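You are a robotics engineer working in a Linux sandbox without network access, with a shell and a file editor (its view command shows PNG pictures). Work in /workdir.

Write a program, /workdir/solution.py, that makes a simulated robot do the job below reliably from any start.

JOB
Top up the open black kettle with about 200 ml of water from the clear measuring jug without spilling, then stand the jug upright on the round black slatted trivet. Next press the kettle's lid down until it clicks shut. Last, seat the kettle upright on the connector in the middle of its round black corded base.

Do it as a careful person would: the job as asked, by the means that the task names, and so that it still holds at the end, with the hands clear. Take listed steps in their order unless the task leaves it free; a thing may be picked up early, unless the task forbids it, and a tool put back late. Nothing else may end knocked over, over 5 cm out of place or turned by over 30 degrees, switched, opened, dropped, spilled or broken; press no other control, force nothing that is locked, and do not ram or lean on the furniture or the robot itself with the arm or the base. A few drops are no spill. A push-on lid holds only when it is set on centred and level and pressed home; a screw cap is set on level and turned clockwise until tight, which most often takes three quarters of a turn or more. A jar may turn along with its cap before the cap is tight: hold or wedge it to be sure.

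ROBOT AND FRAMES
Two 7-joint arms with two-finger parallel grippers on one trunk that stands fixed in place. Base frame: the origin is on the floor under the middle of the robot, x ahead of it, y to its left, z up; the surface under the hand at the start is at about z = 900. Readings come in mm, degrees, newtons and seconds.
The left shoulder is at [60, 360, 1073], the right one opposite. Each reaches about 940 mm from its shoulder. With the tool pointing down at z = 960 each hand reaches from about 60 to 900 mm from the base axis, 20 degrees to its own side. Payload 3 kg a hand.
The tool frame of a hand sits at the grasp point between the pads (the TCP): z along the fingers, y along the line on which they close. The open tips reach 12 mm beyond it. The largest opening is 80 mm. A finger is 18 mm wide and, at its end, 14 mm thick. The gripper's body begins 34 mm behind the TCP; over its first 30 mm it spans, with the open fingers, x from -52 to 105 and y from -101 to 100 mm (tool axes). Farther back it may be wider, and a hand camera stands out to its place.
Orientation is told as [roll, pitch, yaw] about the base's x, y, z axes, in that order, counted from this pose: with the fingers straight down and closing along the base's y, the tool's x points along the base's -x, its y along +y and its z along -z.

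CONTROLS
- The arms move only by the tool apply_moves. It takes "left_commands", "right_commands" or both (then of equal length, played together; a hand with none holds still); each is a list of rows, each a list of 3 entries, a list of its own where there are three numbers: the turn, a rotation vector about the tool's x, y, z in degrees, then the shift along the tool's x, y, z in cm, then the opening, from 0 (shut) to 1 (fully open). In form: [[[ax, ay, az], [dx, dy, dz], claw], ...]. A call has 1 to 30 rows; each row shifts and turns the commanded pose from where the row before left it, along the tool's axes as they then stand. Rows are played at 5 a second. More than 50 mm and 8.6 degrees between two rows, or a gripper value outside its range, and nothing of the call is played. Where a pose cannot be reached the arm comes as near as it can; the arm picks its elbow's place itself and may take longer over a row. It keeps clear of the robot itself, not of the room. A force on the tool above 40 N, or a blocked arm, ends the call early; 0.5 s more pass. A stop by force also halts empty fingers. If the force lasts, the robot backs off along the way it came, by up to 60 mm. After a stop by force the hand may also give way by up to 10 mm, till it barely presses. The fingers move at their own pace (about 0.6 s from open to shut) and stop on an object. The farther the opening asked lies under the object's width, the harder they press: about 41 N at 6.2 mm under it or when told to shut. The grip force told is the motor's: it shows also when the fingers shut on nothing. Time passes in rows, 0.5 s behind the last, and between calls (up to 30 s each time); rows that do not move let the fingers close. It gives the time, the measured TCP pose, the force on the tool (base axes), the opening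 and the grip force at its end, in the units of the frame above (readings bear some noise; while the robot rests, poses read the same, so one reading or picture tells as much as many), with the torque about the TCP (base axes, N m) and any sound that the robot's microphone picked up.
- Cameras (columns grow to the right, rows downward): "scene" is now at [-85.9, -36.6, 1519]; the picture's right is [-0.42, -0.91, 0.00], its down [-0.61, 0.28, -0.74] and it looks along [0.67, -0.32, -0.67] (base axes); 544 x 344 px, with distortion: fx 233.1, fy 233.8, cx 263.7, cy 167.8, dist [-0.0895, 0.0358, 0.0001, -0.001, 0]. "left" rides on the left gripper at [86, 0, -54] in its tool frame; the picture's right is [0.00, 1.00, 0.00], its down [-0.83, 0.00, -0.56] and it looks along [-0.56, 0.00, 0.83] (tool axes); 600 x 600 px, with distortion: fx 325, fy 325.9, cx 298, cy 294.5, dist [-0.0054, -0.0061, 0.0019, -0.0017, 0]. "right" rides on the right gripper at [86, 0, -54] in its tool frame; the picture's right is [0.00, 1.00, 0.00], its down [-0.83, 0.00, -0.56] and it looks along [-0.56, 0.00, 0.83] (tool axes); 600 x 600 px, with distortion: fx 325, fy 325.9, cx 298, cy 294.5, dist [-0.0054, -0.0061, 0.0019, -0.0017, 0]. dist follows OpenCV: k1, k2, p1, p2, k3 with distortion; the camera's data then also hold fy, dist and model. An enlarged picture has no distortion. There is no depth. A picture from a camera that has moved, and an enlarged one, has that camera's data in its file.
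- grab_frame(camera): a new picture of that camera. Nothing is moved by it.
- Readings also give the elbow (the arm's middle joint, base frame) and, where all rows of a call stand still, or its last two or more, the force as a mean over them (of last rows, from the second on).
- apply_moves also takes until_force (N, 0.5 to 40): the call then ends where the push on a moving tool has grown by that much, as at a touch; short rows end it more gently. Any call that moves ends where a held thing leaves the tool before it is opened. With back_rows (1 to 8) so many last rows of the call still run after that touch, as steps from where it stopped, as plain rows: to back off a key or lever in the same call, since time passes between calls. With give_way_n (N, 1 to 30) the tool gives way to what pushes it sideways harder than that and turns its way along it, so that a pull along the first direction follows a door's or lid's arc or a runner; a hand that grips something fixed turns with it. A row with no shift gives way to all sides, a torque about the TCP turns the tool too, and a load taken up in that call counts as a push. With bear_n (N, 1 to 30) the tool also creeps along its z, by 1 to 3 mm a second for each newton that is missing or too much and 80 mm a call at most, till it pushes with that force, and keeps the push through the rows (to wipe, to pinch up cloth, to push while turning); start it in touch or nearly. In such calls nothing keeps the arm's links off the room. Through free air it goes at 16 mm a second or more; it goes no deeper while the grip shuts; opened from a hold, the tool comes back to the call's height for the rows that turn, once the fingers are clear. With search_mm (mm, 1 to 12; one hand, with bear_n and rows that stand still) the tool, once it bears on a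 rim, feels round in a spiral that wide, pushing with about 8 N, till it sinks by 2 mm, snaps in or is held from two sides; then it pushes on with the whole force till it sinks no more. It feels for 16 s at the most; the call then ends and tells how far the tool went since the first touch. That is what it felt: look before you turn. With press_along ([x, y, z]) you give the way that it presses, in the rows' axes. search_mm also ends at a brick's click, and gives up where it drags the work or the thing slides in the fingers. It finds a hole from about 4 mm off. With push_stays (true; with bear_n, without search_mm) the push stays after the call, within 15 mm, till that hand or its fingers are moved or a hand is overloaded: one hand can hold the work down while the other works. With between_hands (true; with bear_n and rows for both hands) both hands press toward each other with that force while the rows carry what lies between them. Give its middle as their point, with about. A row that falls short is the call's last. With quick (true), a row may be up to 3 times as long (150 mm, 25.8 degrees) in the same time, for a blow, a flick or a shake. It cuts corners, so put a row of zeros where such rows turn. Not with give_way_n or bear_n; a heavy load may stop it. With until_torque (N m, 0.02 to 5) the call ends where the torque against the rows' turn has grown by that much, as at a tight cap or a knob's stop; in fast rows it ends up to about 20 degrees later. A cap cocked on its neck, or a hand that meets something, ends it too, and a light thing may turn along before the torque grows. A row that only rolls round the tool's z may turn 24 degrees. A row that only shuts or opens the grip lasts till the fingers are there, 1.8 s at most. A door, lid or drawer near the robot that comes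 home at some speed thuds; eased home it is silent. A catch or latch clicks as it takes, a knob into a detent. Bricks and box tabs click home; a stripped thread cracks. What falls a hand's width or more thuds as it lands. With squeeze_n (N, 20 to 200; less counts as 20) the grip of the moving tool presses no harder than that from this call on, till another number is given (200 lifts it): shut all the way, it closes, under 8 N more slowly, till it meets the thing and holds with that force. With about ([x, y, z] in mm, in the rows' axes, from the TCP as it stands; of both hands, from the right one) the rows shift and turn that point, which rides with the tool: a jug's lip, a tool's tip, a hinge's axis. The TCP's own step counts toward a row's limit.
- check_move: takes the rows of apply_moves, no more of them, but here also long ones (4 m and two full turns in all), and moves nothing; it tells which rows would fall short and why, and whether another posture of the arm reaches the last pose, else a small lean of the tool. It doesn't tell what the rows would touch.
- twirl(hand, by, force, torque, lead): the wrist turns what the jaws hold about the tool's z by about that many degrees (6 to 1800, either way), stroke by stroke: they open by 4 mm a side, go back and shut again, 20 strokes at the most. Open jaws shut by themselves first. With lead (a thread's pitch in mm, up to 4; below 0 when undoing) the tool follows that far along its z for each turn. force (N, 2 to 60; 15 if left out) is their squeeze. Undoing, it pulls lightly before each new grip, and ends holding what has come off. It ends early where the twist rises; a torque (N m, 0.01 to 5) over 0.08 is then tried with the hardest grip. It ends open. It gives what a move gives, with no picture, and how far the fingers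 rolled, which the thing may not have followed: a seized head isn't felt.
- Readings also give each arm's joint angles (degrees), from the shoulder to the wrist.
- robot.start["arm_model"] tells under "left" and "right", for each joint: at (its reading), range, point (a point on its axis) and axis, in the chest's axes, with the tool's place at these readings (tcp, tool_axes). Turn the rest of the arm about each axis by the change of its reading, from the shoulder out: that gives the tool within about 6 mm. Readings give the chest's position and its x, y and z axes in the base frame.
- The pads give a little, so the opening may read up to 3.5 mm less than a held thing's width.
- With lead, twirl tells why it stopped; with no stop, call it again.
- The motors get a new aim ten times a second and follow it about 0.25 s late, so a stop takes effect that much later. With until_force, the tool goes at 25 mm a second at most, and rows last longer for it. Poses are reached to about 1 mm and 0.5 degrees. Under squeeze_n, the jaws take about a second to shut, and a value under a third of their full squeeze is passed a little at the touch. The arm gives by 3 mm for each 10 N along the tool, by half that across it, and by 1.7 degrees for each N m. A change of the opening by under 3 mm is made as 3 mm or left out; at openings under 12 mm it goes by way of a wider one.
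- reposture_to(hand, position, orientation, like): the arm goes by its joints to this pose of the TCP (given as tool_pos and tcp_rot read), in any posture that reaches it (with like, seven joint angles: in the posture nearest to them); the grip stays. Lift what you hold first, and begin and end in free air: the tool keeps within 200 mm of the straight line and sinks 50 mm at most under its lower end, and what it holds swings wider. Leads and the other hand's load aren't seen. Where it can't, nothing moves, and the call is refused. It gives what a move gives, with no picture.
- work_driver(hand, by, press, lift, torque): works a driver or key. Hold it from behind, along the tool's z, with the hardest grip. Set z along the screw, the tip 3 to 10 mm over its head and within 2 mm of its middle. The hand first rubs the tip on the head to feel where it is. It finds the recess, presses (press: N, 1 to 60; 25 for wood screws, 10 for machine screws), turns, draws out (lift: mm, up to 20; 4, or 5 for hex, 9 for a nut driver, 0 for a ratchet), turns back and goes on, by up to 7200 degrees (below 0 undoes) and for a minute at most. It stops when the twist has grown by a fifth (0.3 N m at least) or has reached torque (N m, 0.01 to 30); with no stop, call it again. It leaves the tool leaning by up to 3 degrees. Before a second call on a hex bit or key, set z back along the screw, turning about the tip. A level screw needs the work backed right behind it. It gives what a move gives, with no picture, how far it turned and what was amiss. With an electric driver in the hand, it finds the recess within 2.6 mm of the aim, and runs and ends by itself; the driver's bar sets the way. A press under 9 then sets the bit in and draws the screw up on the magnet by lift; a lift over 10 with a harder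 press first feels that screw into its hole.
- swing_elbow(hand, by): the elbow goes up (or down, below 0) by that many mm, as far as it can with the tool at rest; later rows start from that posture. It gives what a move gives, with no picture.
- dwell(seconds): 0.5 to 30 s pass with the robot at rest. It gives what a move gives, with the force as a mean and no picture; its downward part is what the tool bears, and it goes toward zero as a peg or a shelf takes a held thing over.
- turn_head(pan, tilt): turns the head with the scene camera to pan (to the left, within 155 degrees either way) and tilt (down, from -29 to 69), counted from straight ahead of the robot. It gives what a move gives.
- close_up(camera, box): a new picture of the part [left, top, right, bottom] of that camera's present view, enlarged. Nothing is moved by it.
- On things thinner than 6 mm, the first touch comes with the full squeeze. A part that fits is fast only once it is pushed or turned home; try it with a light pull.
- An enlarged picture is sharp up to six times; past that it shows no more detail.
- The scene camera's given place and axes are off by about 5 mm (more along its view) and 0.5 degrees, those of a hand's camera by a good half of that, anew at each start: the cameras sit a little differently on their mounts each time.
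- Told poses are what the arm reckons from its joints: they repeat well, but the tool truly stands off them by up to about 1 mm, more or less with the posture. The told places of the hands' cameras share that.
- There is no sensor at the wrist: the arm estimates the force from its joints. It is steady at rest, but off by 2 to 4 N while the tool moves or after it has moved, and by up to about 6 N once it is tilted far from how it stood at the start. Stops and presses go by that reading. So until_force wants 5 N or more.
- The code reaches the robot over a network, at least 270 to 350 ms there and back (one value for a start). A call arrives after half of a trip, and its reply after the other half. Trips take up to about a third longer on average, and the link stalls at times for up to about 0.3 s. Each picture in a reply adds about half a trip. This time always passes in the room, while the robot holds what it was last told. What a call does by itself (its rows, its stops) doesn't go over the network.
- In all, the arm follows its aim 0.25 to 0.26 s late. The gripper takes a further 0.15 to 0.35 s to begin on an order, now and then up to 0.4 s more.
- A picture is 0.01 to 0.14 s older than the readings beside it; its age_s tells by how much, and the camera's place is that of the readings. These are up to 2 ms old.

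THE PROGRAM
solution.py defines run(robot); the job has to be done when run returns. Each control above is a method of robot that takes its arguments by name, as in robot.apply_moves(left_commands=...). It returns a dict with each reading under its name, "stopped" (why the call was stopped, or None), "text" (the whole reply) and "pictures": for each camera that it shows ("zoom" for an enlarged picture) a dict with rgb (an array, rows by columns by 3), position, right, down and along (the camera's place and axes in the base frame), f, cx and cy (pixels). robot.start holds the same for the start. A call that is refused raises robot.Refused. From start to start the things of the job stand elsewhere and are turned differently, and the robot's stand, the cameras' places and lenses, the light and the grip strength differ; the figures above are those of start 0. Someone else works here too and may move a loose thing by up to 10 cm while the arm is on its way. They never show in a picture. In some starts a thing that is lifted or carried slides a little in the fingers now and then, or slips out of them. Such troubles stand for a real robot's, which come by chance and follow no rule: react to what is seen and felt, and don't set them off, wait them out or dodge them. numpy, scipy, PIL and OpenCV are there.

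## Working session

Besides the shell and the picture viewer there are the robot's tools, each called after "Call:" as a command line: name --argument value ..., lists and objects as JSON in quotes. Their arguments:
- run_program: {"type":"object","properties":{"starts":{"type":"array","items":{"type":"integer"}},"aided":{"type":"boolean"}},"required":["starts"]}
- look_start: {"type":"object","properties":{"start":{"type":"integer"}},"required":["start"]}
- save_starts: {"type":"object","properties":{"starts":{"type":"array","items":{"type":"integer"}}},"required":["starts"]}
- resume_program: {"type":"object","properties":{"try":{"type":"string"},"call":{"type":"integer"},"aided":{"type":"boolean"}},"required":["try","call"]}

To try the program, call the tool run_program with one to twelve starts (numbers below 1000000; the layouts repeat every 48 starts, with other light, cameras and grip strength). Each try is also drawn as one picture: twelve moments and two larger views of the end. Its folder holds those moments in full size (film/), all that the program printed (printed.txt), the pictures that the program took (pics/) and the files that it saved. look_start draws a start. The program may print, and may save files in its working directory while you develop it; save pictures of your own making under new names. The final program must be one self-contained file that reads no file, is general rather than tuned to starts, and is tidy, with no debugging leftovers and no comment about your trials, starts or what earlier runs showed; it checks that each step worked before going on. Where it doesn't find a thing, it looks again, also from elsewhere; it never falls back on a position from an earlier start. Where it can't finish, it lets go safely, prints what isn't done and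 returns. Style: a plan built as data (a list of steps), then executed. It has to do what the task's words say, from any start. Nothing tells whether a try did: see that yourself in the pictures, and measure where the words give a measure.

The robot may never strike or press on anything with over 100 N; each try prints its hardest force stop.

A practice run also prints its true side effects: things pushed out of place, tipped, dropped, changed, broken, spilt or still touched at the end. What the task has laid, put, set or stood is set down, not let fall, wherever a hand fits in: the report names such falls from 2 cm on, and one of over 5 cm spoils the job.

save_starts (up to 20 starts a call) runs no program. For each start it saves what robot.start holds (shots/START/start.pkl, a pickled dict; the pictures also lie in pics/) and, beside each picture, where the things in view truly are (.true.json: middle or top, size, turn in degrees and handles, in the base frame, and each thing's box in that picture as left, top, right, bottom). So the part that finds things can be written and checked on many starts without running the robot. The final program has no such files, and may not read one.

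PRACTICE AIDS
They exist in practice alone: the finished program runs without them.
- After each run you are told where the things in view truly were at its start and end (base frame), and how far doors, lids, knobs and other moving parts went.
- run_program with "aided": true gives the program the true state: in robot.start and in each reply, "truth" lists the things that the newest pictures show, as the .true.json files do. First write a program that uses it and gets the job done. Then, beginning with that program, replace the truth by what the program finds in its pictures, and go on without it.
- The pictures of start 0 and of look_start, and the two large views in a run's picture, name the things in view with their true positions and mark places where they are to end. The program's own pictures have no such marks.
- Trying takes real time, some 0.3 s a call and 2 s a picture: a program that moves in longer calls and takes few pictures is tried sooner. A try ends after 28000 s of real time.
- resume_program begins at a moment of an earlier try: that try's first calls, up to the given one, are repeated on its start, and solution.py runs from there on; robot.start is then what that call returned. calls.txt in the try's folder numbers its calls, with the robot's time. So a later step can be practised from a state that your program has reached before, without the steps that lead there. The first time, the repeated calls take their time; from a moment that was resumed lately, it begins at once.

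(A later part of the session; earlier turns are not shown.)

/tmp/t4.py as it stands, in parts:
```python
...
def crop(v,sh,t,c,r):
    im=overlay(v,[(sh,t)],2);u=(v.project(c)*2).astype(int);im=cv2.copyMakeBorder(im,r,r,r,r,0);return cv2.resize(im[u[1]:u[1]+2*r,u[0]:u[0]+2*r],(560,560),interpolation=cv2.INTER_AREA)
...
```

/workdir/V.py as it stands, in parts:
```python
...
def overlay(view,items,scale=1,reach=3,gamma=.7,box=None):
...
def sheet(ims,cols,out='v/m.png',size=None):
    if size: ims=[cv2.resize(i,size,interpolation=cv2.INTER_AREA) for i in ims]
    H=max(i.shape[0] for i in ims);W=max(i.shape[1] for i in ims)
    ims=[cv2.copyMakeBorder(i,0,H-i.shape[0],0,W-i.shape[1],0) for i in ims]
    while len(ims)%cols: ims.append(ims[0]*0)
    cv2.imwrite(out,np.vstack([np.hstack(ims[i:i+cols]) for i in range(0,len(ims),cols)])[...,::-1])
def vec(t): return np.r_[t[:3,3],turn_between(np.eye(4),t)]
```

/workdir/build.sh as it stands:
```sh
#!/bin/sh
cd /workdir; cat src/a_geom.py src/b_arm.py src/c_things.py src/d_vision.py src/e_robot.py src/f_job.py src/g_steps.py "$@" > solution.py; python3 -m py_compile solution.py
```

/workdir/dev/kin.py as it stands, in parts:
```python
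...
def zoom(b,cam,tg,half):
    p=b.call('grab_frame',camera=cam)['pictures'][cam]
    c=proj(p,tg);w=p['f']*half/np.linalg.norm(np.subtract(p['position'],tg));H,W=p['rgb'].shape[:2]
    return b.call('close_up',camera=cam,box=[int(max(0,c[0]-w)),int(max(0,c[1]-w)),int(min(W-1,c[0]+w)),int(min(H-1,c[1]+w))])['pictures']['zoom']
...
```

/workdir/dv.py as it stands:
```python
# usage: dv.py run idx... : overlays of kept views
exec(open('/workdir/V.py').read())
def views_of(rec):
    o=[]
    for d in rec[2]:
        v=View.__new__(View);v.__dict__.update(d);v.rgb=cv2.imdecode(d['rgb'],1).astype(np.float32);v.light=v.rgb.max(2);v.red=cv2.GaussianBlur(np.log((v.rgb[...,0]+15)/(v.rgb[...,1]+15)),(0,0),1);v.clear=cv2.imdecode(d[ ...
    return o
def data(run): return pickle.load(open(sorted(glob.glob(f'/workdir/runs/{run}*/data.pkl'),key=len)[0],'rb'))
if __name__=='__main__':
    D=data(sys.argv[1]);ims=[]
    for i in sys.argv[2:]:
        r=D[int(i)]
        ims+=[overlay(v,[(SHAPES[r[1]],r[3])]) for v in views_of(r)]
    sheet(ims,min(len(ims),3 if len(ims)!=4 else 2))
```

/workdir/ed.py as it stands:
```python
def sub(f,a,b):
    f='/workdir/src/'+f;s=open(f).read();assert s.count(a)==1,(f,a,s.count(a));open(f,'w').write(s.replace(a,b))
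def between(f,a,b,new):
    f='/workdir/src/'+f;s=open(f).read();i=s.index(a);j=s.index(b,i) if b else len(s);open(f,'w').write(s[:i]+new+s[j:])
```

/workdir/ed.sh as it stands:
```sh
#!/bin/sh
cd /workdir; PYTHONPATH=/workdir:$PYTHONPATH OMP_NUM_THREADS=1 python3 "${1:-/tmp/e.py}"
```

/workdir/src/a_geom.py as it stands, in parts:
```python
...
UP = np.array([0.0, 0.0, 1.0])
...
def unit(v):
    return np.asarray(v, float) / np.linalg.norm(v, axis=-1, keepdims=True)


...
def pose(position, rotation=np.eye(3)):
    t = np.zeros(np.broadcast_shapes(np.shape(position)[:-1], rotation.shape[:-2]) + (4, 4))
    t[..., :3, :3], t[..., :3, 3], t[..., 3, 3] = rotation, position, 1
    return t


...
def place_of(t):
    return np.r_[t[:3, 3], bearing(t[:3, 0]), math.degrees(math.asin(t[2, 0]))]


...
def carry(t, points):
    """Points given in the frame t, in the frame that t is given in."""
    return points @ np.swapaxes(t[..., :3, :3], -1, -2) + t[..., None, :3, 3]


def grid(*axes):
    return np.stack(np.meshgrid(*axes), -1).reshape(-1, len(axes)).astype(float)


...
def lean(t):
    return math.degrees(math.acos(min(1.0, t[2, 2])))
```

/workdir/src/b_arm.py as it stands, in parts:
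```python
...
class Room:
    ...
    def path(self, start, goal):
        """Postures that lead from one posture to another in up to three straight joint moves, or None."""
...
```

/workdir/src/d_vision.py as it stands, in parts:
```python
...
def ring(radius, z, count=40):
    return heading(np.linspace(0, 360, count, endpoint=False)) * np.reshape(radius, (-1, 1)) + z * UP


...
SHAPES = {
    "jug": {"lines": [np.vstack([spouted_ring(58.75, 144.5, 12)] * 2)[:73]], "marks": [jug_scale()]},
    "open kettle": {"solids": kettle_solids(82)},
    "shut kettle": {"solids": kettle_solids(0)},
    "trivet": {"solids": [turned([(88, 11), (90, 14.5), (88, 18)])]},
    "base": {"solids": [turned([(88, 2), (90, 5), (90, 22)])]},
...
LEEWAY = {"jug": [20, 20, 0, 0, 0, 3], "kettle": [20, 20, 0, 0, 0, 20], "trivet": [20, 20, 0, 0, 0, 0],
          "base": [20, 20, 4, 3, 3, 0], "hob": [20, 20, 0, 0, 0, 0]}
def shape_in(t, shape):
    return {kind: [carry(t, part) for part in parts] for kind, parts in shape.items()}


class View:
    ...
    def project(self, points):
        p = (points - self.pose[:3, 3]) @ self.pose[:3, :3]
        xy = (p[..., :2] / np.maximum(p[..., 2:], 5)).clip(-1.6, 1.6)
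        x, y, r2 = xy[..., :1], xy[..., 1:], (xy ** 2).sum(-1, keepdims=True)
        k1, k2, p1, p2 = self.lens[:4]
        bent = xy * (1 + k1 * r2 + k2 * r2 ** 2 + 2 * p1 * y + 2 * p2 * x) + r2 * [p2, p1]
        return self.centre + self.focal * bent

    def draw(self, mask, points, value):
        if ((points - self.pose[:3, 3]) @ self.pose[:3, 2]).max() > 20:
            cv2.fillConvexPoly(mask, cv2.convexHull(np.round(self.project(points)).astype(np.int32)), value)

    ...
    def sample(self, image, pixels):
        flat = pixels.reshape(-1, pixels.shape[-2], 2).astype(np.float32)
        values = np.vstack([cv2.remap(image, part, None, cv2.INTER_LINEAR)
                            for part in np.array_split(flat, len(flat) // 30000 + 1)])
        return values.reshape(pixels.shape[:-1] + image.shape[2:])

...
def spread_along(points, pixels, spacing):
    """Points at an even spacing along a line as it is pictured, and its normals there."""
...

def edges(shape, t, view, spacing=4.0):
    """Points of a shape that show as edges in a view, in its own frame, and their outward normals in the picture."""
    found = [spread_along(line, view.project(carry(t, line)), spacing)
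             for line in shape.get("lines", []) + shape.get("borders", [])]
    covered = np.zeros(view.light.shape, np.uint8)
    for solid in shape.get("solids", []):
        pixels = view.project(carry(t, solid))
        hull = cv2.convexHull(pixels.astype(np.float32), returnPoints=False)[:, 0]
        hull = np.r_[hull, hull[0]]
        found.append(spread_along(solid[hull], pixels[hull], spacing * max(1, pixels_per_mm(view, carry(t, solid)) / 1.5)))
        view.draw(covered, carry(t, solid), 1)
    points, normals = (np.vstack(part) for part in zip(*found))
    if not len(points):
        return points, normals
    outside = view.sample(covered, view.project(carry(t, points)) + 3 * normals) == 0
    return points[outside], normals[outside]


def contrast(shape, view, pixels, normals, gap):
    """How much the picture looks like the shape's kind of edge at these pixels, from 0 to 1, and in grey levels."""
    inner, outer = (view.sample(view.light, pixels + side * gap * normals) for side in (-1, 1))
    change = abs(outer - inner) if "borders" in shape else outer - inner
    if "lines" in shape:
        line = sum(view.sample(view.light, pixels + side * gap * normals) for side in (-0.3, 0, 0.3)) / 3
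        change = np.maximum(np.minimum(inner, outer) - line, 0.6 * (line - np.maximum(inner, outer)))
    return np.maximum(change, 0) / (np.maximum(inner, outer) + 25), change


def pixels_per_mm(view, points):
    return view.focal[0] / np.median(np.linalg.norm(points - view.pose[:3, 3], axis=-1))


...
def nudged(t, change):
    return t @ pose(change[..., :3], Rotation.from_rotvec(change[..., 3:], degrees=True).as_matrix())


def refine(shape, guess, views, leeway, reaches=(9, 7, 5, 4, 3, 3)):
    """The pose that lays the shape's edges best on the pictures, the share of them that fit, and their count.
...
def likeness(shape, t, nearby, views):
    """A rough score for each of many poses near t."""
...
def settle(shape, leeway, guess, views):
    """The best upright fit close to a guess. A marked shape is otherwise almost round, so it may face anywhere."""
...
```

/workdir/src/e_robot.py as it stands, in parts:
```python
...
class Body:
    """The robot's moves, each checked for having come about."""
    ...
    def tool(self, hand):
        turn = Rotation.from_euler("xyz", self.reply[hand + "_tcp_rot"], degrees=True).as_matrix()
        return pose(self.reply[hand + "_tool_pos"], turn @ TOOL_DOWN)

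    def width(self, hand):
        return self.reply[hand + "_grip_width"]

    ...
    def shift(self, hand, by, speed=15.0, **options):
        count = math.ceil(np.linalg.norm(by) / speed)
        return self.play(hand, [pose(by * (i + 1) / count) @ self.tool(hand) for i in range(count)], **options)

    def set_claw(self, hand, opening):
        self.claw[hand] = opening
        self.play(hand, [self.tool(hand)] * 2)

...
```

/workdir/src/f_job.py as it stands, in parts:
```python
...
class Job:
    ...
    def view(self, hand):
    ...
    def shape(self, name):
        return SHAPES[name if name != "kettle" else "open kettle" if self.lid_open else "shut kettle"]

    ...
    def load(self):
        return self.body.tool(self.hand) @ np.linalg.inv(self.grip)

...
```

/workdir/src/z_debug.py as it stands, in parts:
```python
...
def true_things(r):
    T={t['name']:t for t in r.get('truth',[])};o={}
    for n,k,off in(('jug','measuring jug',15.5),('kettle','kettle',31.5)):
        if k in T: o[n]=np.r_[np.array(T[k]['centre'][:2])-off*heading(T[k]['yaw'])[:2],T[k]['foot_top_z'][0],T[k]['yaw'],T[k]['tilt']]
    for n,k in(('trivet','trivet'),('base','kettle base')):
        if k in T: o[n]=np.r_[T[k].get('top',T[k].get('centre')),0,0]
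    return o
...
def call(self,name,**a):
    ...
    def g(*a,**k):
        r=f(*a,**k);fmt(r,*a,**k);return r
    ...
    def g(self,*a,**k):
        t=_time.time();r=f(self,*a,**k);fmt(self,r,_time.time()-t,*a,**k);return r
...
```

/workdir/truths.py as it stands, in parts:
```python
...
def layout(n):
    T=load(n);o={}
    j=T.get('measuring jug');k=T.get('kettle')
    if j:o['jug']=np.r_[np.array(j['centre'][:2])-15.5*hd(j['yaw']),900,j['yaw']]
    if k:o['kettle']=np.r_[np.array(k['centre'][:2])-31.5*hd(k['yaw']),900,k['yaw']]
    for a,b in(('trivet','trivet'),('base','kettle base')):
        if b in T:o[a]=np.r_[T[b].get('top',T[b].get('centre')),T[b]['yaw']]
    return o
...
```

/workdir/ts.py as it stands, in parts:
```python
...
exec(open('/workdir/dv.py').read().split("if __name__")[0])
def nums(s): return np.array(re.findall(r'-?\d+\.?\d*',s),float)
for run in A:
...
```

View /workdir/v/m.png

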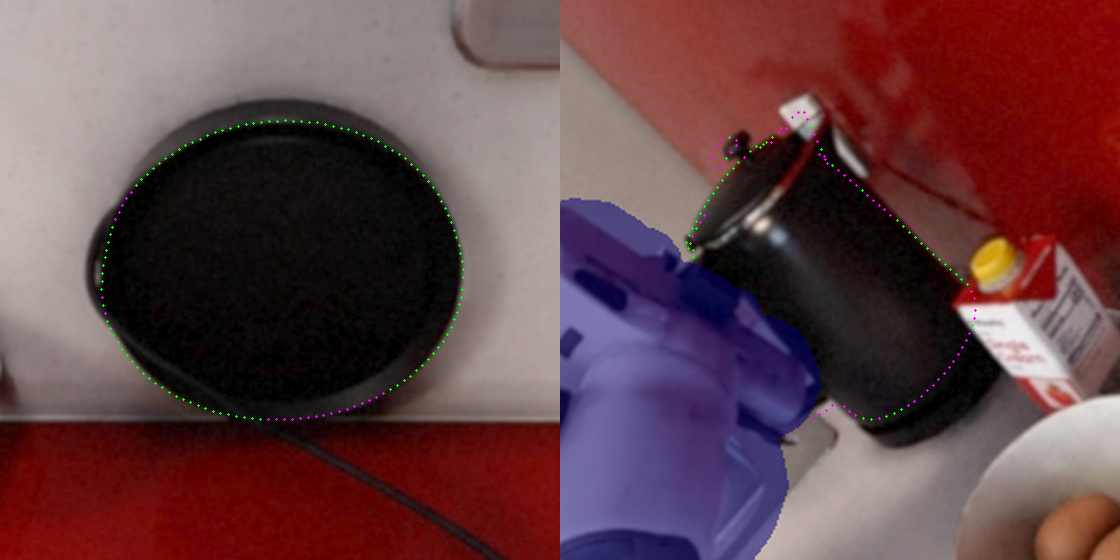

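```bash
cd /workdir; cat > /tmp/e.py <<'EOF'
from ed import *
between('d_vision.py','def edges(','def contrast','''def edges(shape, t, view, spacing=4.0):
    """Points of a shape that show as edges in a view, in its own frame, and their outward normals in the picture."""
    found = [spread_along(line, view.project(carry(t, line)), spacing)
             for kind in ("lines", "borders", "rims") for line in shape.get(kind, [])]
    covered = np.zeros(view.light.shape, np.uint8)
    for solid in shape.get("solids", []):
        view.draw(covered, carry(t, solid), 1)
    for solid in shape.get("solids", []):
        pixels = view.project(carry(t, solid))
        hull = cv2.convexHull(pixels.astype(np.float32), returnPoints=False)[:, 0]
        hull = np.r_[hull, hull[0]]
        points, normals = spread_along(solid[hull], pixels[hull], spacing * max(1, pixels_per_mm(view, carry(t, solid)) / 1.5))
        if len(points):
            outside = view.sample(covered, view.project(carry(t, points)) + 3 * normals) == 0
            found.append((points[outside], normals[outside]))
    return tuple(np.vstack(part) for part in zip((np.zeros((0, 3)), np.zeros((0, 2))), *found))


''')
EOF
./ed.sh; cat > tb.py <<'EOF'
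import sys,re;sys.argv=['x']
exec(open('/workdir/dv.py').read().split("if __name__")[0])
import os
if not os.path.exists('/tmp/bases.pkl'):
    C=[]
    for f in sorted(glob.glob('runs/02[5-9]*/data.pkl')+glob.glob('runs/03*/data.pkl')):
        n=int(f.split('start')[1].split('/')[0]);D=pickle.load(open(f,'rb'))
        if n%48 in (13,26,29,40): continue
        a=[i for i,r in enumerate(D) if r[:2]==('search','base') and len(r[2])==1];b=[i for i,r in enumerate(D) if r[:2]==('stays','base')]
        if a and b and a[0]<b[0]: C.append((n,D[a[0]],D[b[0]]))
    pickle.dump(C,open('/tmp/bases.pkl','wb'))
C=pickle.load(open('/tmp/bases.pkl','rb'))
def err(t,n):
    b=layout(n%48)['base'];e=carry(t,np.array([[0,0,17.]]))[0]-b[:3];return '%5.1f %5.1f %4.1f L%.1f'%(*e,lean(t))
def ringed(r,z): return np.vstack([ring(r,z,60)]*2)[:61][::-1]
S0=SHAPES['base'];S1={**S0,'rims':[ringed(90,22)]}
def fit(S,g,V): return max((settle(S,LEEWAY['base'],t,V) for t in (pose([*g[:2,3],900]),)),key=merit)
if __name__=='__main__':
  for n,a,b in C:
    va,vb=views_of(a),views_of(b);d=unit(a[3][:3,3]-va[0].pose[:3,3])
    o=[fit(S,a[3],V) for S,V in((S0,va),(S1,va),(S0,va+vb),(S1,va+vb))]
    print('%3d z%.0f slope %.0f'%(n,layout(n%48)['base'][2],np.degrees(np.arcsin(-d[2]))),' | '.join(err(t,n)+' %.2f'%s for t,s,c in o))
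EOF
./ed.sh tb.py
```

```text
 10 z917 slope 72   0.8   0.0  2.1 L1.5 0.91 |   0.6   0.4  1.7 L0.8 0.91 |   0.6  -0.1 -0.9 L1.0 0.90 |   0.7   0.3 -0.6 L0.9 0.90
 17 z923 slope 58  -1.5  -2.1 -0.8 L4.6 0.91 |  -1.0  -2.1 -0.4 L4.1 0.86 |  -1.7  -2.0 -0.3 L4.5 0.91 |   0.4  -1.7  0.1 L3.7 0.86
  4 z917 slope 71  -0.8  -1.0  1.1 L0.6 0.99 |  -1.0  -1.0  0.7 L1.1 0.99 |  -0.8  -1.4 -0.4 L1.7 0.99 |  -1.0  -0.9  0.1 L1.2 0.96
 17 z923 slope 57  -1.3  -1.9 -0.7 L4.7 0.94 |   0.1  -1.6  0.6 L3.5 0.86 |  -1.1  -1.8 -1.1 L4.8 0.94 |   1.0  -1.6 -0.5 L3.7 0.87
 34 z920 slope 56  -2.4  -1.3  1.2 L3.8 0.93 |  -2.1  -1.4  1.4 L3.5 0.87 |  -2.3  -1.4  1.3 L3.7 0.92 |  -0.1  -1.5  1.3 L2.8 0.83
 49 z917 slope 71   2.1   2.1  0.5 L0.3 0.95 |   2.3   2.5  0.3 L0.6 0.95 |   1.9   1.3  0.2 L1.2 0.94 |   2.1   2.4  0.8 L0.6 0.91
 54 z917 slope 70   0.3  -0.5  0.8 L0.3 0.99 |  -0.1  -0.6  0.4 L0.4 0.99 |   0.6  -0.8 -1.1 L0.9 0.99 |   0.0  -0.6 -0.6 L0.9 0.94
 60 z917 slope 57  -2.0   1.1  0.9 L3.0 0.88 |  -1.7   1.0  0.9 L2.9 0.79 |  -1.8   1.3  0.6 L2.6 0.86 |  -1.1   1.1  0.3 L2.1 0.77
 68 z920 slope 71   2.2   0.5  2.2 L2.3 0.97 |   1.8   0.6  1.4 L2.9 0.97 |   1.8   0.3  0.7 L3.2 0.90 |   1.8   0.7  1.0 L2.7 0.91
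 87 z917 slope 57  -0.3   0.3  2.9 L1.8 0.97 |  -0.1   0.2  3.1 L1.6 0.89 |   0.1   0.0  1.7 L2.2 0.96 |   0.2   0.4  2.5 L1.1 0.87
 92 z923 slope 56   2.8  -1.2  0.3 L3.2 0.92 |  -0.6  -1.0 -0.3 L3.8 0.83 |  -2.4  -1.2 -1.6 L5.3 0.87 |   0.4  -1.4 -1.9 L4.1 0.85
110 z917 slope 71   0.9   0.5  1.7 L0.4 0.99 |   0.4   0.6  1.7 L0.8 0.98 |   1.4   0.1 -0.3 L0.8 0.99 |   1.0   0.6  0.4 L0.8 0.94
111 z917 slope 57  -2.6  -0.4  1.0 L1.1 0.83 |  -2.5  -0.5  1.4 L0.9 0.77 |  -2.2  -0.5  0.1 L1.2 0.86 |  -1.5  -0.6  0.3 L0.5 0.78
112 z917 slope 56   0.6  -0.4  1.4 L2.9 0.87 |   0.9  -0.5  1.3 L2.8 0.80 |   1.1  -0.5  0.2 L3.6 0.86 |   1.1  -0.5  0.6 L3.0 0.79
114 z917 slope 85   1.3   0.9  3.1 L1.3 0.89 |   1.3   0.6  3.2 L2.3 0.92 |   0.4   0.6  1.8 L3.4 0.84 |   0.4   0.9  1.7 L3.2 0.79
118 z917 slope 57  -1.0   0.7  0.0 L1.2 0.91 |  -1.2   0.3  0.4 L1.0 0.90 |  -1.2   0.6  0.2 L1.6 0.88 |  -1.0   0.2  0.5 L1.3 0.85
119 z917 slope 70   2.9  -0.7  2.7 L1.4 0.92 |   2.9  -0.6  2.7 L1.4 0.92 |   2.6  -0.7  0.6 L3.7 0.89 |   2.6  -0.6  1.5 L2.8 0.87
121 z917 slope 56  -2.7  -1.0 -0.7 L2.0 0.82 |  -2.6  -1.1 -0.7 L1.8 0.73 |  -3.1  -1.2  0.3 L1.3 0.79 |  -2.8  -1.3  0.1 L1.3 0.72
123 z924 slope 72   1.4   2.0  1.2 L4.9 0.97 |   1.3   1.6  1.9 L5.6 0.96 |   1.0   1.8 -0.3 L5.6 0.96 |   1.4   1.9  1.2 L5.0 0.91
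124 z920 slope 56  -2.6   0.8  1.2 L1.1 0.94 |  -5.6   3.5  0.4 L2.9 0.88 |  -1.4  -1.8 -3.4 L0.7 0.90 |  -0.2  -1.0 -2.4 L1.7 0.81
126 z917 slope 57  -1.4  -0.3 -0.7 L0.9 0.97 |  -1.1  -0.3 -0.5 L0.5 0.92 |  -1.2  -0.4 -1.0 L1.1 0.96 |  -0.5  -0.4 -1.2 L0.7 0.88
127 z917 slope 57  -2.0  -3.3  0.2 L3.0 0.89 |  -1.7  -3.5  0.2 L3.1 0.81 |  -2.2  -3.0  1.0 L1.7 0.89 |  -1.1  -3.1  0.9 L1.1 0.81
```

```bash
cd /workdir; sed -n 85,92p runs/030_start121/calls.txt; cat > src/x1.py <<'EOF'
def run(robot):
    b=Body(robot);b.claw['left']=0.0;h='left'
    def show(s):
        r=b.reply;T=true_things(b.call('grab_frame',camera='right'));b.reply=r
        print(s,b.tool(h)[:3,3],'F',r['left_ft_force'],'T',r['left_ft_torque'],'w',b.width(h),T.get('kettle'),T.get('base'),r['stopped'] and r['stopped'][:60])
    show('start')
    b.shift(h,-21*UP,1.5,until_force=13);show('down')
    down=(b.tool(h)[:3,:3].T@-UP).tolist()
    r=b.call('apply_moves',left_commands=[[[0,0,0],[0,0,0],0]]*3,bear_n=10,search_mm=8,press_along=down);show('search');print([l for l in r['text'].split('\n') if not l.startswith(('left_','right_','chest','head'))])
    b.set_claw(h,0.7);show('open')
    b.shift(h,-60*b.tool(h)[:3,2]);show('out')
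EOF
./build.sh src/z_debug.py src/x1.py
```

```text
85 216.5 s grab_frame
86 219.8 s apply_moves
87 220.2 s grab_frame
88 220.8 s grab_frame
89 223.9 s apply_moves
90 226.5 s apply_moves
91 228.6 s apply_moves
92 233.7 s apply_moves
```

Call:
resume_program --try "030_start121" --call 89 --aided true

```text
start 121: the program ran to its end; ended at 252 s after 9 calls; force stops 0; side effects: none; picture: runs/031_start121/film.png
truly, at the start (base frame, mm): measuring jug middle [353.0, -352.0, 972.0], turned -26.0 degrees; kettle middle [398.0, 36.0, 998.0], turned 152.0 degrees; trivet top [600.0, -190.0, 918.0], turned -90.0 degrees; kettle lid middle [379.0, 46.0, 1156.0], turned to 81.8 degrees (shut 0.0, open 82.0); kettle base top [891.0, 323.0, 917.0], turned 159.0 degrees
truly, at the end (base frame, mm): measuring jug middle [586.0, -201.0, 990.0], turned -139.0 degrees; kettle middle [858.0, 319.0, 1018.0], turned 180.0 degrees; trivet top [600.0, -190.0, 918.0], turned -90.0 degrees; kettle lid middle [884.0, 326.0, 1120.0], turned to -0.0 degrees (shut 0.0, open 82.0); kettle base top [900.0, 329.0, 917.0], turned 170.0 degrees; lid middle [930.0, 130.0, 1031.0], turned -78.0 degrees; kettle switch middle [837.0, 410.0, 935.0], turned to 0.0 degrees (shut 0.0, open 14.0); kettle base middle [900.0, 329.0, 911.0], turned 120.0 degrees; kettle base cord middle [955.0, 331.0, 958.0]; cork stopper middle [965.0, -257.0, 1055.0], turned -90.0 degrees; single cream carton middle [930.0, 130.0, 966.0], turned -78.0 degrees; egg middle [840.0, -11.0, 928.0], turned -127.0 degrees; cork stopper middle [972.0, -308.0, 1055.0], turned -90.0 degrees; kettle base plug middle [988.0, 450.0, 1090.0], turned -90.0 degrees; egg dish middle [835.0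, 10.0, 934.0], turned -90.0 degrees; trivet middle [600.0, -190.0, 909.0], turned -90.0 degrees
truly, parts that move: kettle lid turns from 0 (shut) to 82 (open) degrees: 81.8 at the start, -0 to 81.8 on the way, -0 at the end; hob power key slides from 0 (shut) to 2 (open) mm: -0 at the start, -0 to -0 on the way, -0 at the end; minus key slides from 0 (shut) to 2 (open) mm: -0 at the start, -0 to -0 on the way, -0 at the end; plus key slides from 0 (shut) to 2 (open) mm: -0 at the start, -0 to -0 on the way, -0 at the end; left zone key slides from 0 (shut) to 2 (open) mm: -0 at the start, -0 to -0 on the way, -0 at the end; right zone key slides from 0 (shut) to 2 (open) mm: -0 at the start, -0 to -0 on the way, -0 at the end; kettle switch turns from 0 (shut) to 14 (open) degrees: 0 at the start, 0 to 0 on the way, 0 at the end; top drawer unit drawer slides from 0 (shut) to 635 (open) mm: 0 at the start, 0 to 0 on the way, 0 at the end
start [ 804.3  321.8 1107.4] F [2.6, 1.3, -5.9] T [-0.09, 0.43, 0.4] w 28.7 [886.1 314.1 920.  171.    4. ] [897. 329. 911.   0.   0.] None
down [ 804.   323.7 1101.7] F [1.1, 1.7, -2.6] T [-0.35, 0.69, 0.47] w 28.7 [887.4 316.3 922.  175.    0. ] [898. 329. 911.   0.   0.] stopped in row 10 (left hand): the force on the tool changed
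search [ 807.4  322.6 1099.1] F [0.5, 6.0, 2.3] T [-0.08, 0.52, 0.3] w 27.8 [891.5 316.5 916.  179.    3. ] [900. 329. 911.   0.   0.] None
['t: 245.1', "left joints allow a turn about the tool's z of: [250.0, -70.0]", 'the left tool went since the first touch: [3.2, -0.9, -2.7]']
open [ 807.1  324.  1099.4] F [3.4, 0.1, 2.3] T [-0.38, -0.14, 0.15] w 55.7 [889.5 319.  913.  180.    4. ] [900. 329. 911.   0.   0.] None
out [ 776.9  267.4 1093.6] F [4.2, -0.5, 2.1] T [-0.36, -0.09, 0.23] w 56.0 [889.5 319.  913.  180.    4. ] [900. 329. 911.   0.   0.] None
```

```bash
cd /workdir; ls runs/031_start121/pics runs/031_start121/film | head -40; python3 -c "
from PIL import Image
import glob
im=Image.open('runs/031_start121/film.png');print(im.size)
w,h=im.size
im.crop((0,h-620,w,h)).resize((1200,int(620*1200/w))).save('v/m.png')"
```

```text
runs/031_start121/film:
00_0s.png
01_34s.png
02_54s.png
03_69s.png
04_82s.png
05_105s.png
06_122s.png
07_148s.png
08_165s.png
09_185s.png
10_221s.png
11_252s.png

runs/031_start121/pics:
115_right.json
115_right.png
117_right.json
117_right.png
120_right.json
120_right.png
122_right.json
122_right.png
124_right.json
124_right.png
(1280, 1000)
```

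View /workdir/v/m.png

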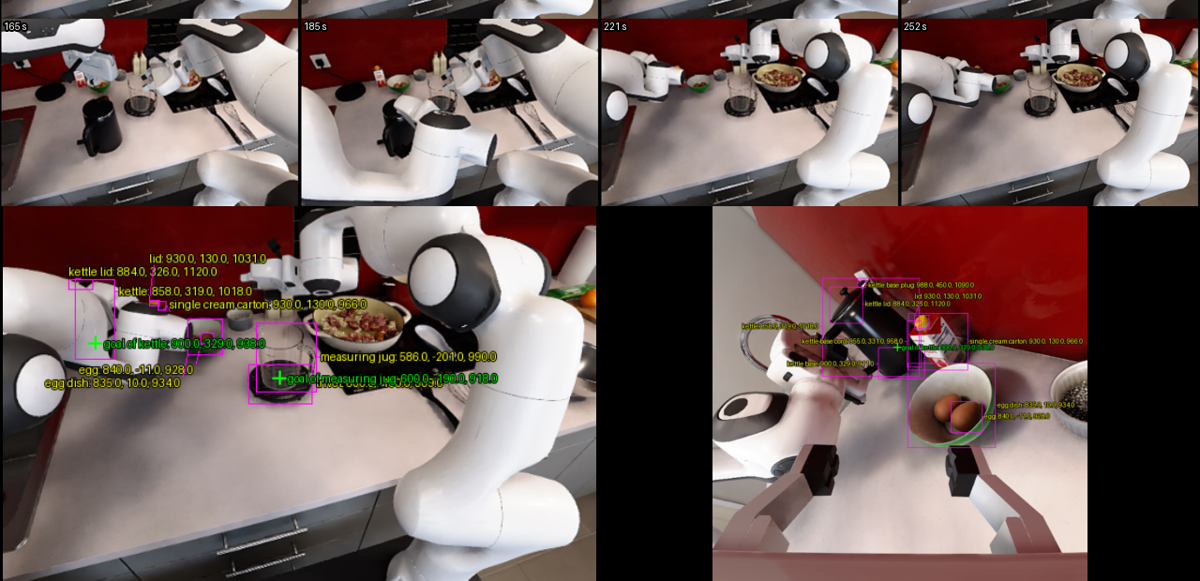

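```bash
cd /workdir; cat > src/x1.py <<'EOF'
def run(robot):
    b=Body(robot);b.claw['left']=0.0;h='left'
    def show(s):
        r=b.reply;T=true_things(b.call('grab_frame',camera='right'));b.reply=r
        print(s,b.tool(h)[:3,3],'F',r['left_ft_force'],'w',b.width(h),T.get('kettle'),T.get('base'),r['stopped'] and r['stopped'][:60])
    show('start')
    b.call('close_up',camera='right',box=[170,80,410,320])
    for i in range(6):
        b.shift(h,-5*UP,2.5);show('down')
        if i in(2,5): b.call('close_up',camera='right',box=[170,80,410,320])
EOF
./build.sh src/z_debug.py src/x1.py
```

```text
(no output)
```

Call:
resume_program --try "030_start121" --call 85 --aided true

```text
start 121: the program ran to its end; ended at 230 s after 16 calls; force stops 0; side effects: kettle is still touched; picture: runs/032_start121/film.png
truly, at the start (base frame, mm): measuring jug middle [353.0, -352.0, 972.0], turned -26.0 degrees; kettle middle [398.0, 36.0, 998.0], turned 152.0 degrees; trivet top [600.0, -190.0, 918.0], turned -90.0 degrees; kettle lid middle [379.0, 46.0, 1156.0], turned to 81.8 degrees (shut 0.0, open 82.0); kettle base top [891.0, 323.0, 917.0], turned 159.0 degrees
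truly, at the end (base frame, mm): measuring jug middle [586.0, -201.0, 990.0], turned -139.0 degrees; kettle middle [852.0, 328.0, 1022.0], turned 170.0 degrees; trivet top [600.0, -190.0, 918.0], turned -90.0 degrees; kettle lid middle [885.0, 317.0, 1121.0], turned to -0.0 degrees (shut 0.0, open 82.0); kettle base top [894.0, 326.0, 917.0], turned 162.0 degrees; kettle switch middle [840.0, 431.0, 953.0], turned to 0.0 degrees (shut 0.0, open 14.0); kettle base cord middle [942.0, 327.0, 961.0]; kettle base plug middle [988.0, 450.0, 1090.0], turned -90.0 degrees; kettle base middle [894.0, 326.0, 911.0], turned 112.0 degrees; cork stopper middle [965.0, -257.0, 1055.0], turned -90.0 degrees; lid middle [930.0, 130.0, 1031.0], turned -78.0 degrees; egg middle [840.0, -11.0, 928.0], turned -127.0 degrees; cork stopper middle [972.0, -308.0, 1055.0], turned -90.0 degrees; egg dish middle [835.0, 10.0, 934.0], turned -90.0 degrees; trivet middle [600.0, -190.0, 909.0], turned -90.0 degrees; single cream carton middle [930.0, 130.0, 966.0], turned -78.0 degrees
truly, parts that move: kettle lid turns from 0 (shut) to 82 (open) degrees: 81.8 at the start, -0 to 81.8 on the way, -0 at the end; hob power key slides from 0 (shut) to 2 (open) mm: -0 at the start, -0 to -0 on the way, -0 at the end; minus key slides from 0 (shut) to 2 (open) mm: -0 at the start, -0 to -0 on the way, -0 at the end; plus key slides from 0 (shut) to 2 (open) mm: -0 at the start, -0 to -0 on the way, -0 at the end; left zone key slides from 0 (shut) to 2 (open) mm: -0 at the start, -0 to -0 on the way, -0 at the end; right zone key slides from 0 (shut) to 2 (open) mm: -0 at the start, -0 to -0 on the way, -0 at the end; kettle switch turns from 0 (shut) to 14 (open) degrees: 0 at the start, 0 to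 0 on the way, 0 at the end; top drawer unit drawer slides from 0 (shut) to 635 (open) mm: 0 at the start, 0 to 0 on the way, 0 at the end
start [ 804.7  332.  1136.1] F [3.1, -0.2, -8.5] w 28.7 [882.  321.5 943.  170.    5. ] [892. 324. 911.   0.   0.] None
down [ 804.8  332.3 1131.3] F [2.7, 0.3, -6.1] w 28.7 [883.  322.5 938.  170.    5. ] [892. 324. 911.   0.   0.] None
down [ 804.8  331.8 1126.2] F [2.8, 1.1, -6.3] w 28.7 [883.  322.5 933.  170.    5. ] [893. 325. 911.   0.   0.] None
down [ 804.5  331.8 1121.1] F [3.3, 0.2, -7.4] w 28.7 [882.  321.5 928.  170.    5. ] [893. 325. 911.   0.   0.] None
down [ 804.3  332.  1115.6] F [1.2, 0.3, -7.9] w 28.7 [882.  321.5 922.  170.    5. ] [893. 325. 911.   0.   0.] None
down [ 803.8  331.6 1111. ] F [2.0, 0.1, -6.9] w 28.7 [882.  321.5 918.  170.    5. ] [893. 325. 911.   0.   0.] None
down [ 804.7  332.1 1106.5] F [2.6, -0.1, -5.9] w 28.7 [883.  322.5 914.  170.    5. ] [894. 326. 911.   0.   0.] None
```

```bash
cd /workdir; ls runs/032_start121/pics | grep zoom; cat > /tmp/t4.py <<'EOF'
import sys;sys.argv=['x']
exec(open('/workdir/dv.py').read().split("if __name__")[0])
D=data('030_start121');r=D[26];V=views_of(r)
z=cv2.imread(sorted(glob.glob('runs/032_start121/pics/*zoom.png'))[0])[...,::-1]
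z=(255*(cv2.resize(z,(600,600),interpolation=cv2.INTER_AREA)/255)**.55).astype(np.uint8)
sheet([z,overlay(V[0],[(SHAPES[r[1]],r[3])])],2)
taken=D[23][4];P=pose(taken[:3,3]);sh=shape_in(np.linalg.inv(P),SHAPES[r[1]]);first=r[5]@np.linalg.inv(taken)@P
fits=[]
for c in grid([0,8],[0],[0],[-8,0,8],[-14,-8,0],[-7,0,7]):
    t,s,n=refine(sh,nudged(first,c),V,[4,3,2,4,4,4],(10,7,5,4,3));fits.append((s,n,t))
fits.sort(key=lambda f:-f[0])
for s,n,t in fits[:8]:
    k=t@np.linalg.inv(P);print('%.2f'%s,n,vec(np.linalg.inv(first)@t),place_of(k),'lean %.1f'%lean(k),[ '%.2f %d'%refine(sh,t,[v],[.01]*6,(3,))[1:] for v in V])
EOF
./ed.sh /tmp/t4.py
```

```text
111_zoom.json
111_zoom.png
119_zoom.json
119_zoom.png
126_zoom.json
126_zoom.png
0.70 172 [-4.2 -0.6  2.2 -0.9 -8.6 -6.2] [876.1 320.3 954.2 168.9   3.9] lean 3.9 ['0.81 59', '0.71 112']
0.65 235 [ -8.5  -8.8  -1.8   2.6 -10.5   1.7] [875.6 326.5 948.4 176.5   5.8] lean 6.6 ['0.67 117', '0.63 113']
0.64 220 [-4.3 -2.8  2.8  1.2 -8.3  3.5] [878.2 327.2 955.1 178.4   3.6] lean 4.0 ['0.73 107', '0.57 110']
0.62 220 [-4.5 -0.1  2.8  1.  -8.3  5.3] [ 878.3  327.2  955.1 -179.8    3.6] lean 3.9 ['0.73 106', '0.57 111']
0.61 171 [-4.2 -1.   1.5  1.3 -8.6 -5.7] [875.4 314.4 953.6 169.2   3.8] lean 4.1 ['0.69 58', '0.59 112']
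0.60 225 [ 3.8 -2.7  0.3 -0.1 -5.2  0.6] [880.  327.8 955.9 175.6   0.5] lean 0.6 ['0.75 115', '0.44 111']
0.59 228 [-10.   -1.8   0.8   2.2 -10.9   6.7] [ 875.4  326.3  950.6 -178.6    6.4] lean 6.9 ['0.60 113', '0.58 115']
0.59 222 [-0.5  0.5  1.4  0.3 -6.4  4.5] [880.4 328.  955.8 179.5   1.7] lean 1.9 ['0.74 106', '0.48 115']
```

View /workdir/v/m.png

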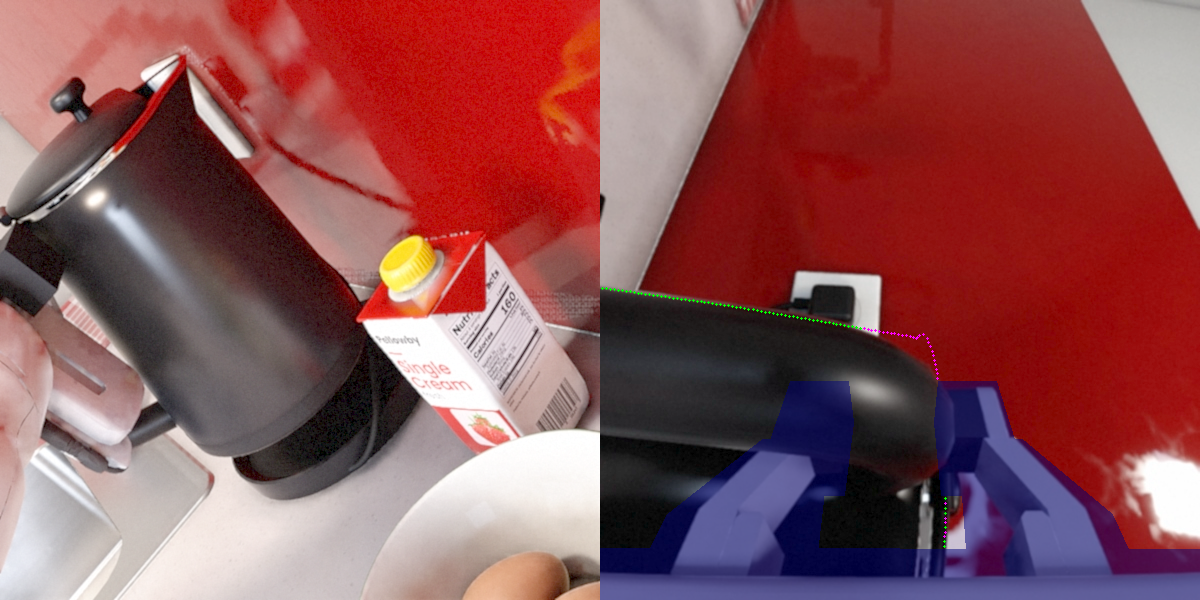

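```bash
cd /workdir; cat > tk2.py <<'EOF'
# kettle in-hand search variants against a slow reference
import sys,re,os;A=sys.argv[1:];sys.argv=['x']
exec(open('/workdir/dv.py').read().split("if __name__")[0])
def nums(s): return np.array(re.findall(r'-?\d+\.?\d*',s),float)
def cases():
    C=[]
    for f in sorted(glob.glob('runs/02[89]*/data.pkl')+glob.glob('runs/03*/data.pkl')):
        D=pickle.load(open(f,'rb'));L=open(f.replace('data.pkl','log.txt')).read().split('\n');new=True
        if 'start26' in f: continue
        for l,m in zip(L,L[1:]):
            if 'took' in l: new=True
            if 'in_hand kettle' not in l: continue
            i=int(nums(m)[0]);r=D[i]
            if new: taken=r[4]
            C.append((f.split('/')[1][4:]+'#%d'%i,new,taken,r,nums(l.split('true')[1]) if 'true [' in l else None));new=False
    return C
if not os.path.exists('/tmp/kc.pkl'): pickle.dump(cases(),open('/tmp/kc.pkl','wb'))
C=pickle.load(open('/tmp/kc.pkl','rb'))
if __name__=='__main__':
    print(len(C))
    for name,new,taken,r,tr in C:
        if name not in('start121#26','start121#27','start87#25','start112#24','start119#24'): continue
        V=views_of(r);P=pose(taken[:3,3]);sh=shape_in(np.linalg.inv(P),SHAPES[r[1]]);first=r[5]@np.linalg.inv(taken)@P
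        G=np.random.default_rng(0).normal(size=(20000,6))*[4,1,0,3.5,6,5]+[0,0,0,0,-5,0];T=nudged(first,G)
        l=[likeness(sh,first,T,[v]) for v in V];lb=likeness(sh,first,T,V)
        print(name)
        for s,nm in((lb,'joint'),(l[0]/l[0].max()+3*l[1]/l[1].max(),'norm')):
            o=np.argsort(-s)[:4];print(' ',nm,*[G[i][[0,3,4,5]] for i in o])
EOF
./ed.sh tk2.py
```

```text
63
start87#25
  joint [-3.6  8.9 -6.7  7.7] [-0.3  6.5 -7.1  5.6] [-3.3  5.5 -8.4  5.9] [-0.8  6.  -6.4  6. ]
  norm [-6.1  5.7 -7.8  7.1] [-3.3  5.5 -8.4  5.9] [-0.8  6.  -6.4  6. ] [-0.3  6.5 -7.1  5.6]
start121#26
  joint [-3.5 -3.6 -8.1 -3.4] [-3.5 -4.7 -8.5 -2.6] [-3.9 -3.8 -8.6 -1.9] [-0.9 -4.8 -8.2 -3.3]
  norm [-3.5 -3.6 -8.1 -3.4] [-3.9 -3.8 -8.6 -1.9] [-3.5 -4.7 -8.5 -2.6] [-3.4 -4.  -7.9 -1.4]
start121#27
  joint [-3.5 -3.6 -8.1 -3.4] [-0.9 -4.8 -8.2 -3.3] [-3.4 -4.6 -8.9 -3.4] [-3.5 -4.7 -8.5 -2.6]
  norm [-3.4 -4.6 -8.9 -3.4] [-0.9 -4.8 -8.2 -3.3] [-3.5 -3.6 -8.1 -3.4] [-3.5 -4.7 -8.5 -2.6]
```

```bash
cd /workdir && ls && wc -l src/*.py && cat build.sh && cat ed.sh && cat ed.py
```

```text
V.py
__pycache__
bh.py
bj.py
bk.py
build.sh
bundle.py
bw.py
crop.py
dev
dv.py
ed.py
ed.sh
fing0.py
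fing1.py
fing2.py
fitc.py
hobs.json
hobs.py
koff.py
lg.sh
mont.py
old
pics
runs
shots
shp.py
sm.sh
solution.py
src
start0
tab.py
taps.json
tb.py
tcan.py
tdbg.py
tdbg2.py
th.py
tk.py
tk2.py
toff.out
toff.py
toff2.out
tplan.py
truths.py
ts.py
tside.py
tside2.py
tstage.py
tstat.py
tv1.py
tv2.py
v
why.py
   96 src/a_geom.py
  225 src/b_arm.py
  205 src/c_things.py
  342 src/d_vision.py
  100 src/e_robot.py
  332 src/f_job.py
  151 src/g_steps.py
   10 src/x1.py
   27 src/x2.py
   79 src/z_debug.py
   14 src/z_ref.py
 1581 total
#!/bin/sh
cd /workdir; cat src/a_geom.py src/b_arm.py src/c_things.py src/d_vision.py src/e_robot.py src/f_job.py src/g_steps.py "$@" > solution.py; python3 -m py_compile solution.py
#!/bin/sh
cd /workdir; PYTHONPATH=/workdir:$PYTHONPATH OMP_NUM_THREADS=1 python3 "${1:-/tmp/e.py}"
def sub(f,a,b):
    f='/workdir/src/'+f;s=open(f).read();assert s.count(a)==1,(f,a,s.count(a));open(f,'w').write(s.replace(a,b))
def between(f,a,b,new):
    f='/workdir/src/'+f;s=open(f).read();i=s.index(a);j=s.index(b,i) if b else len(s);open(f,'w').write(s[:i]+new+s[j:])
```

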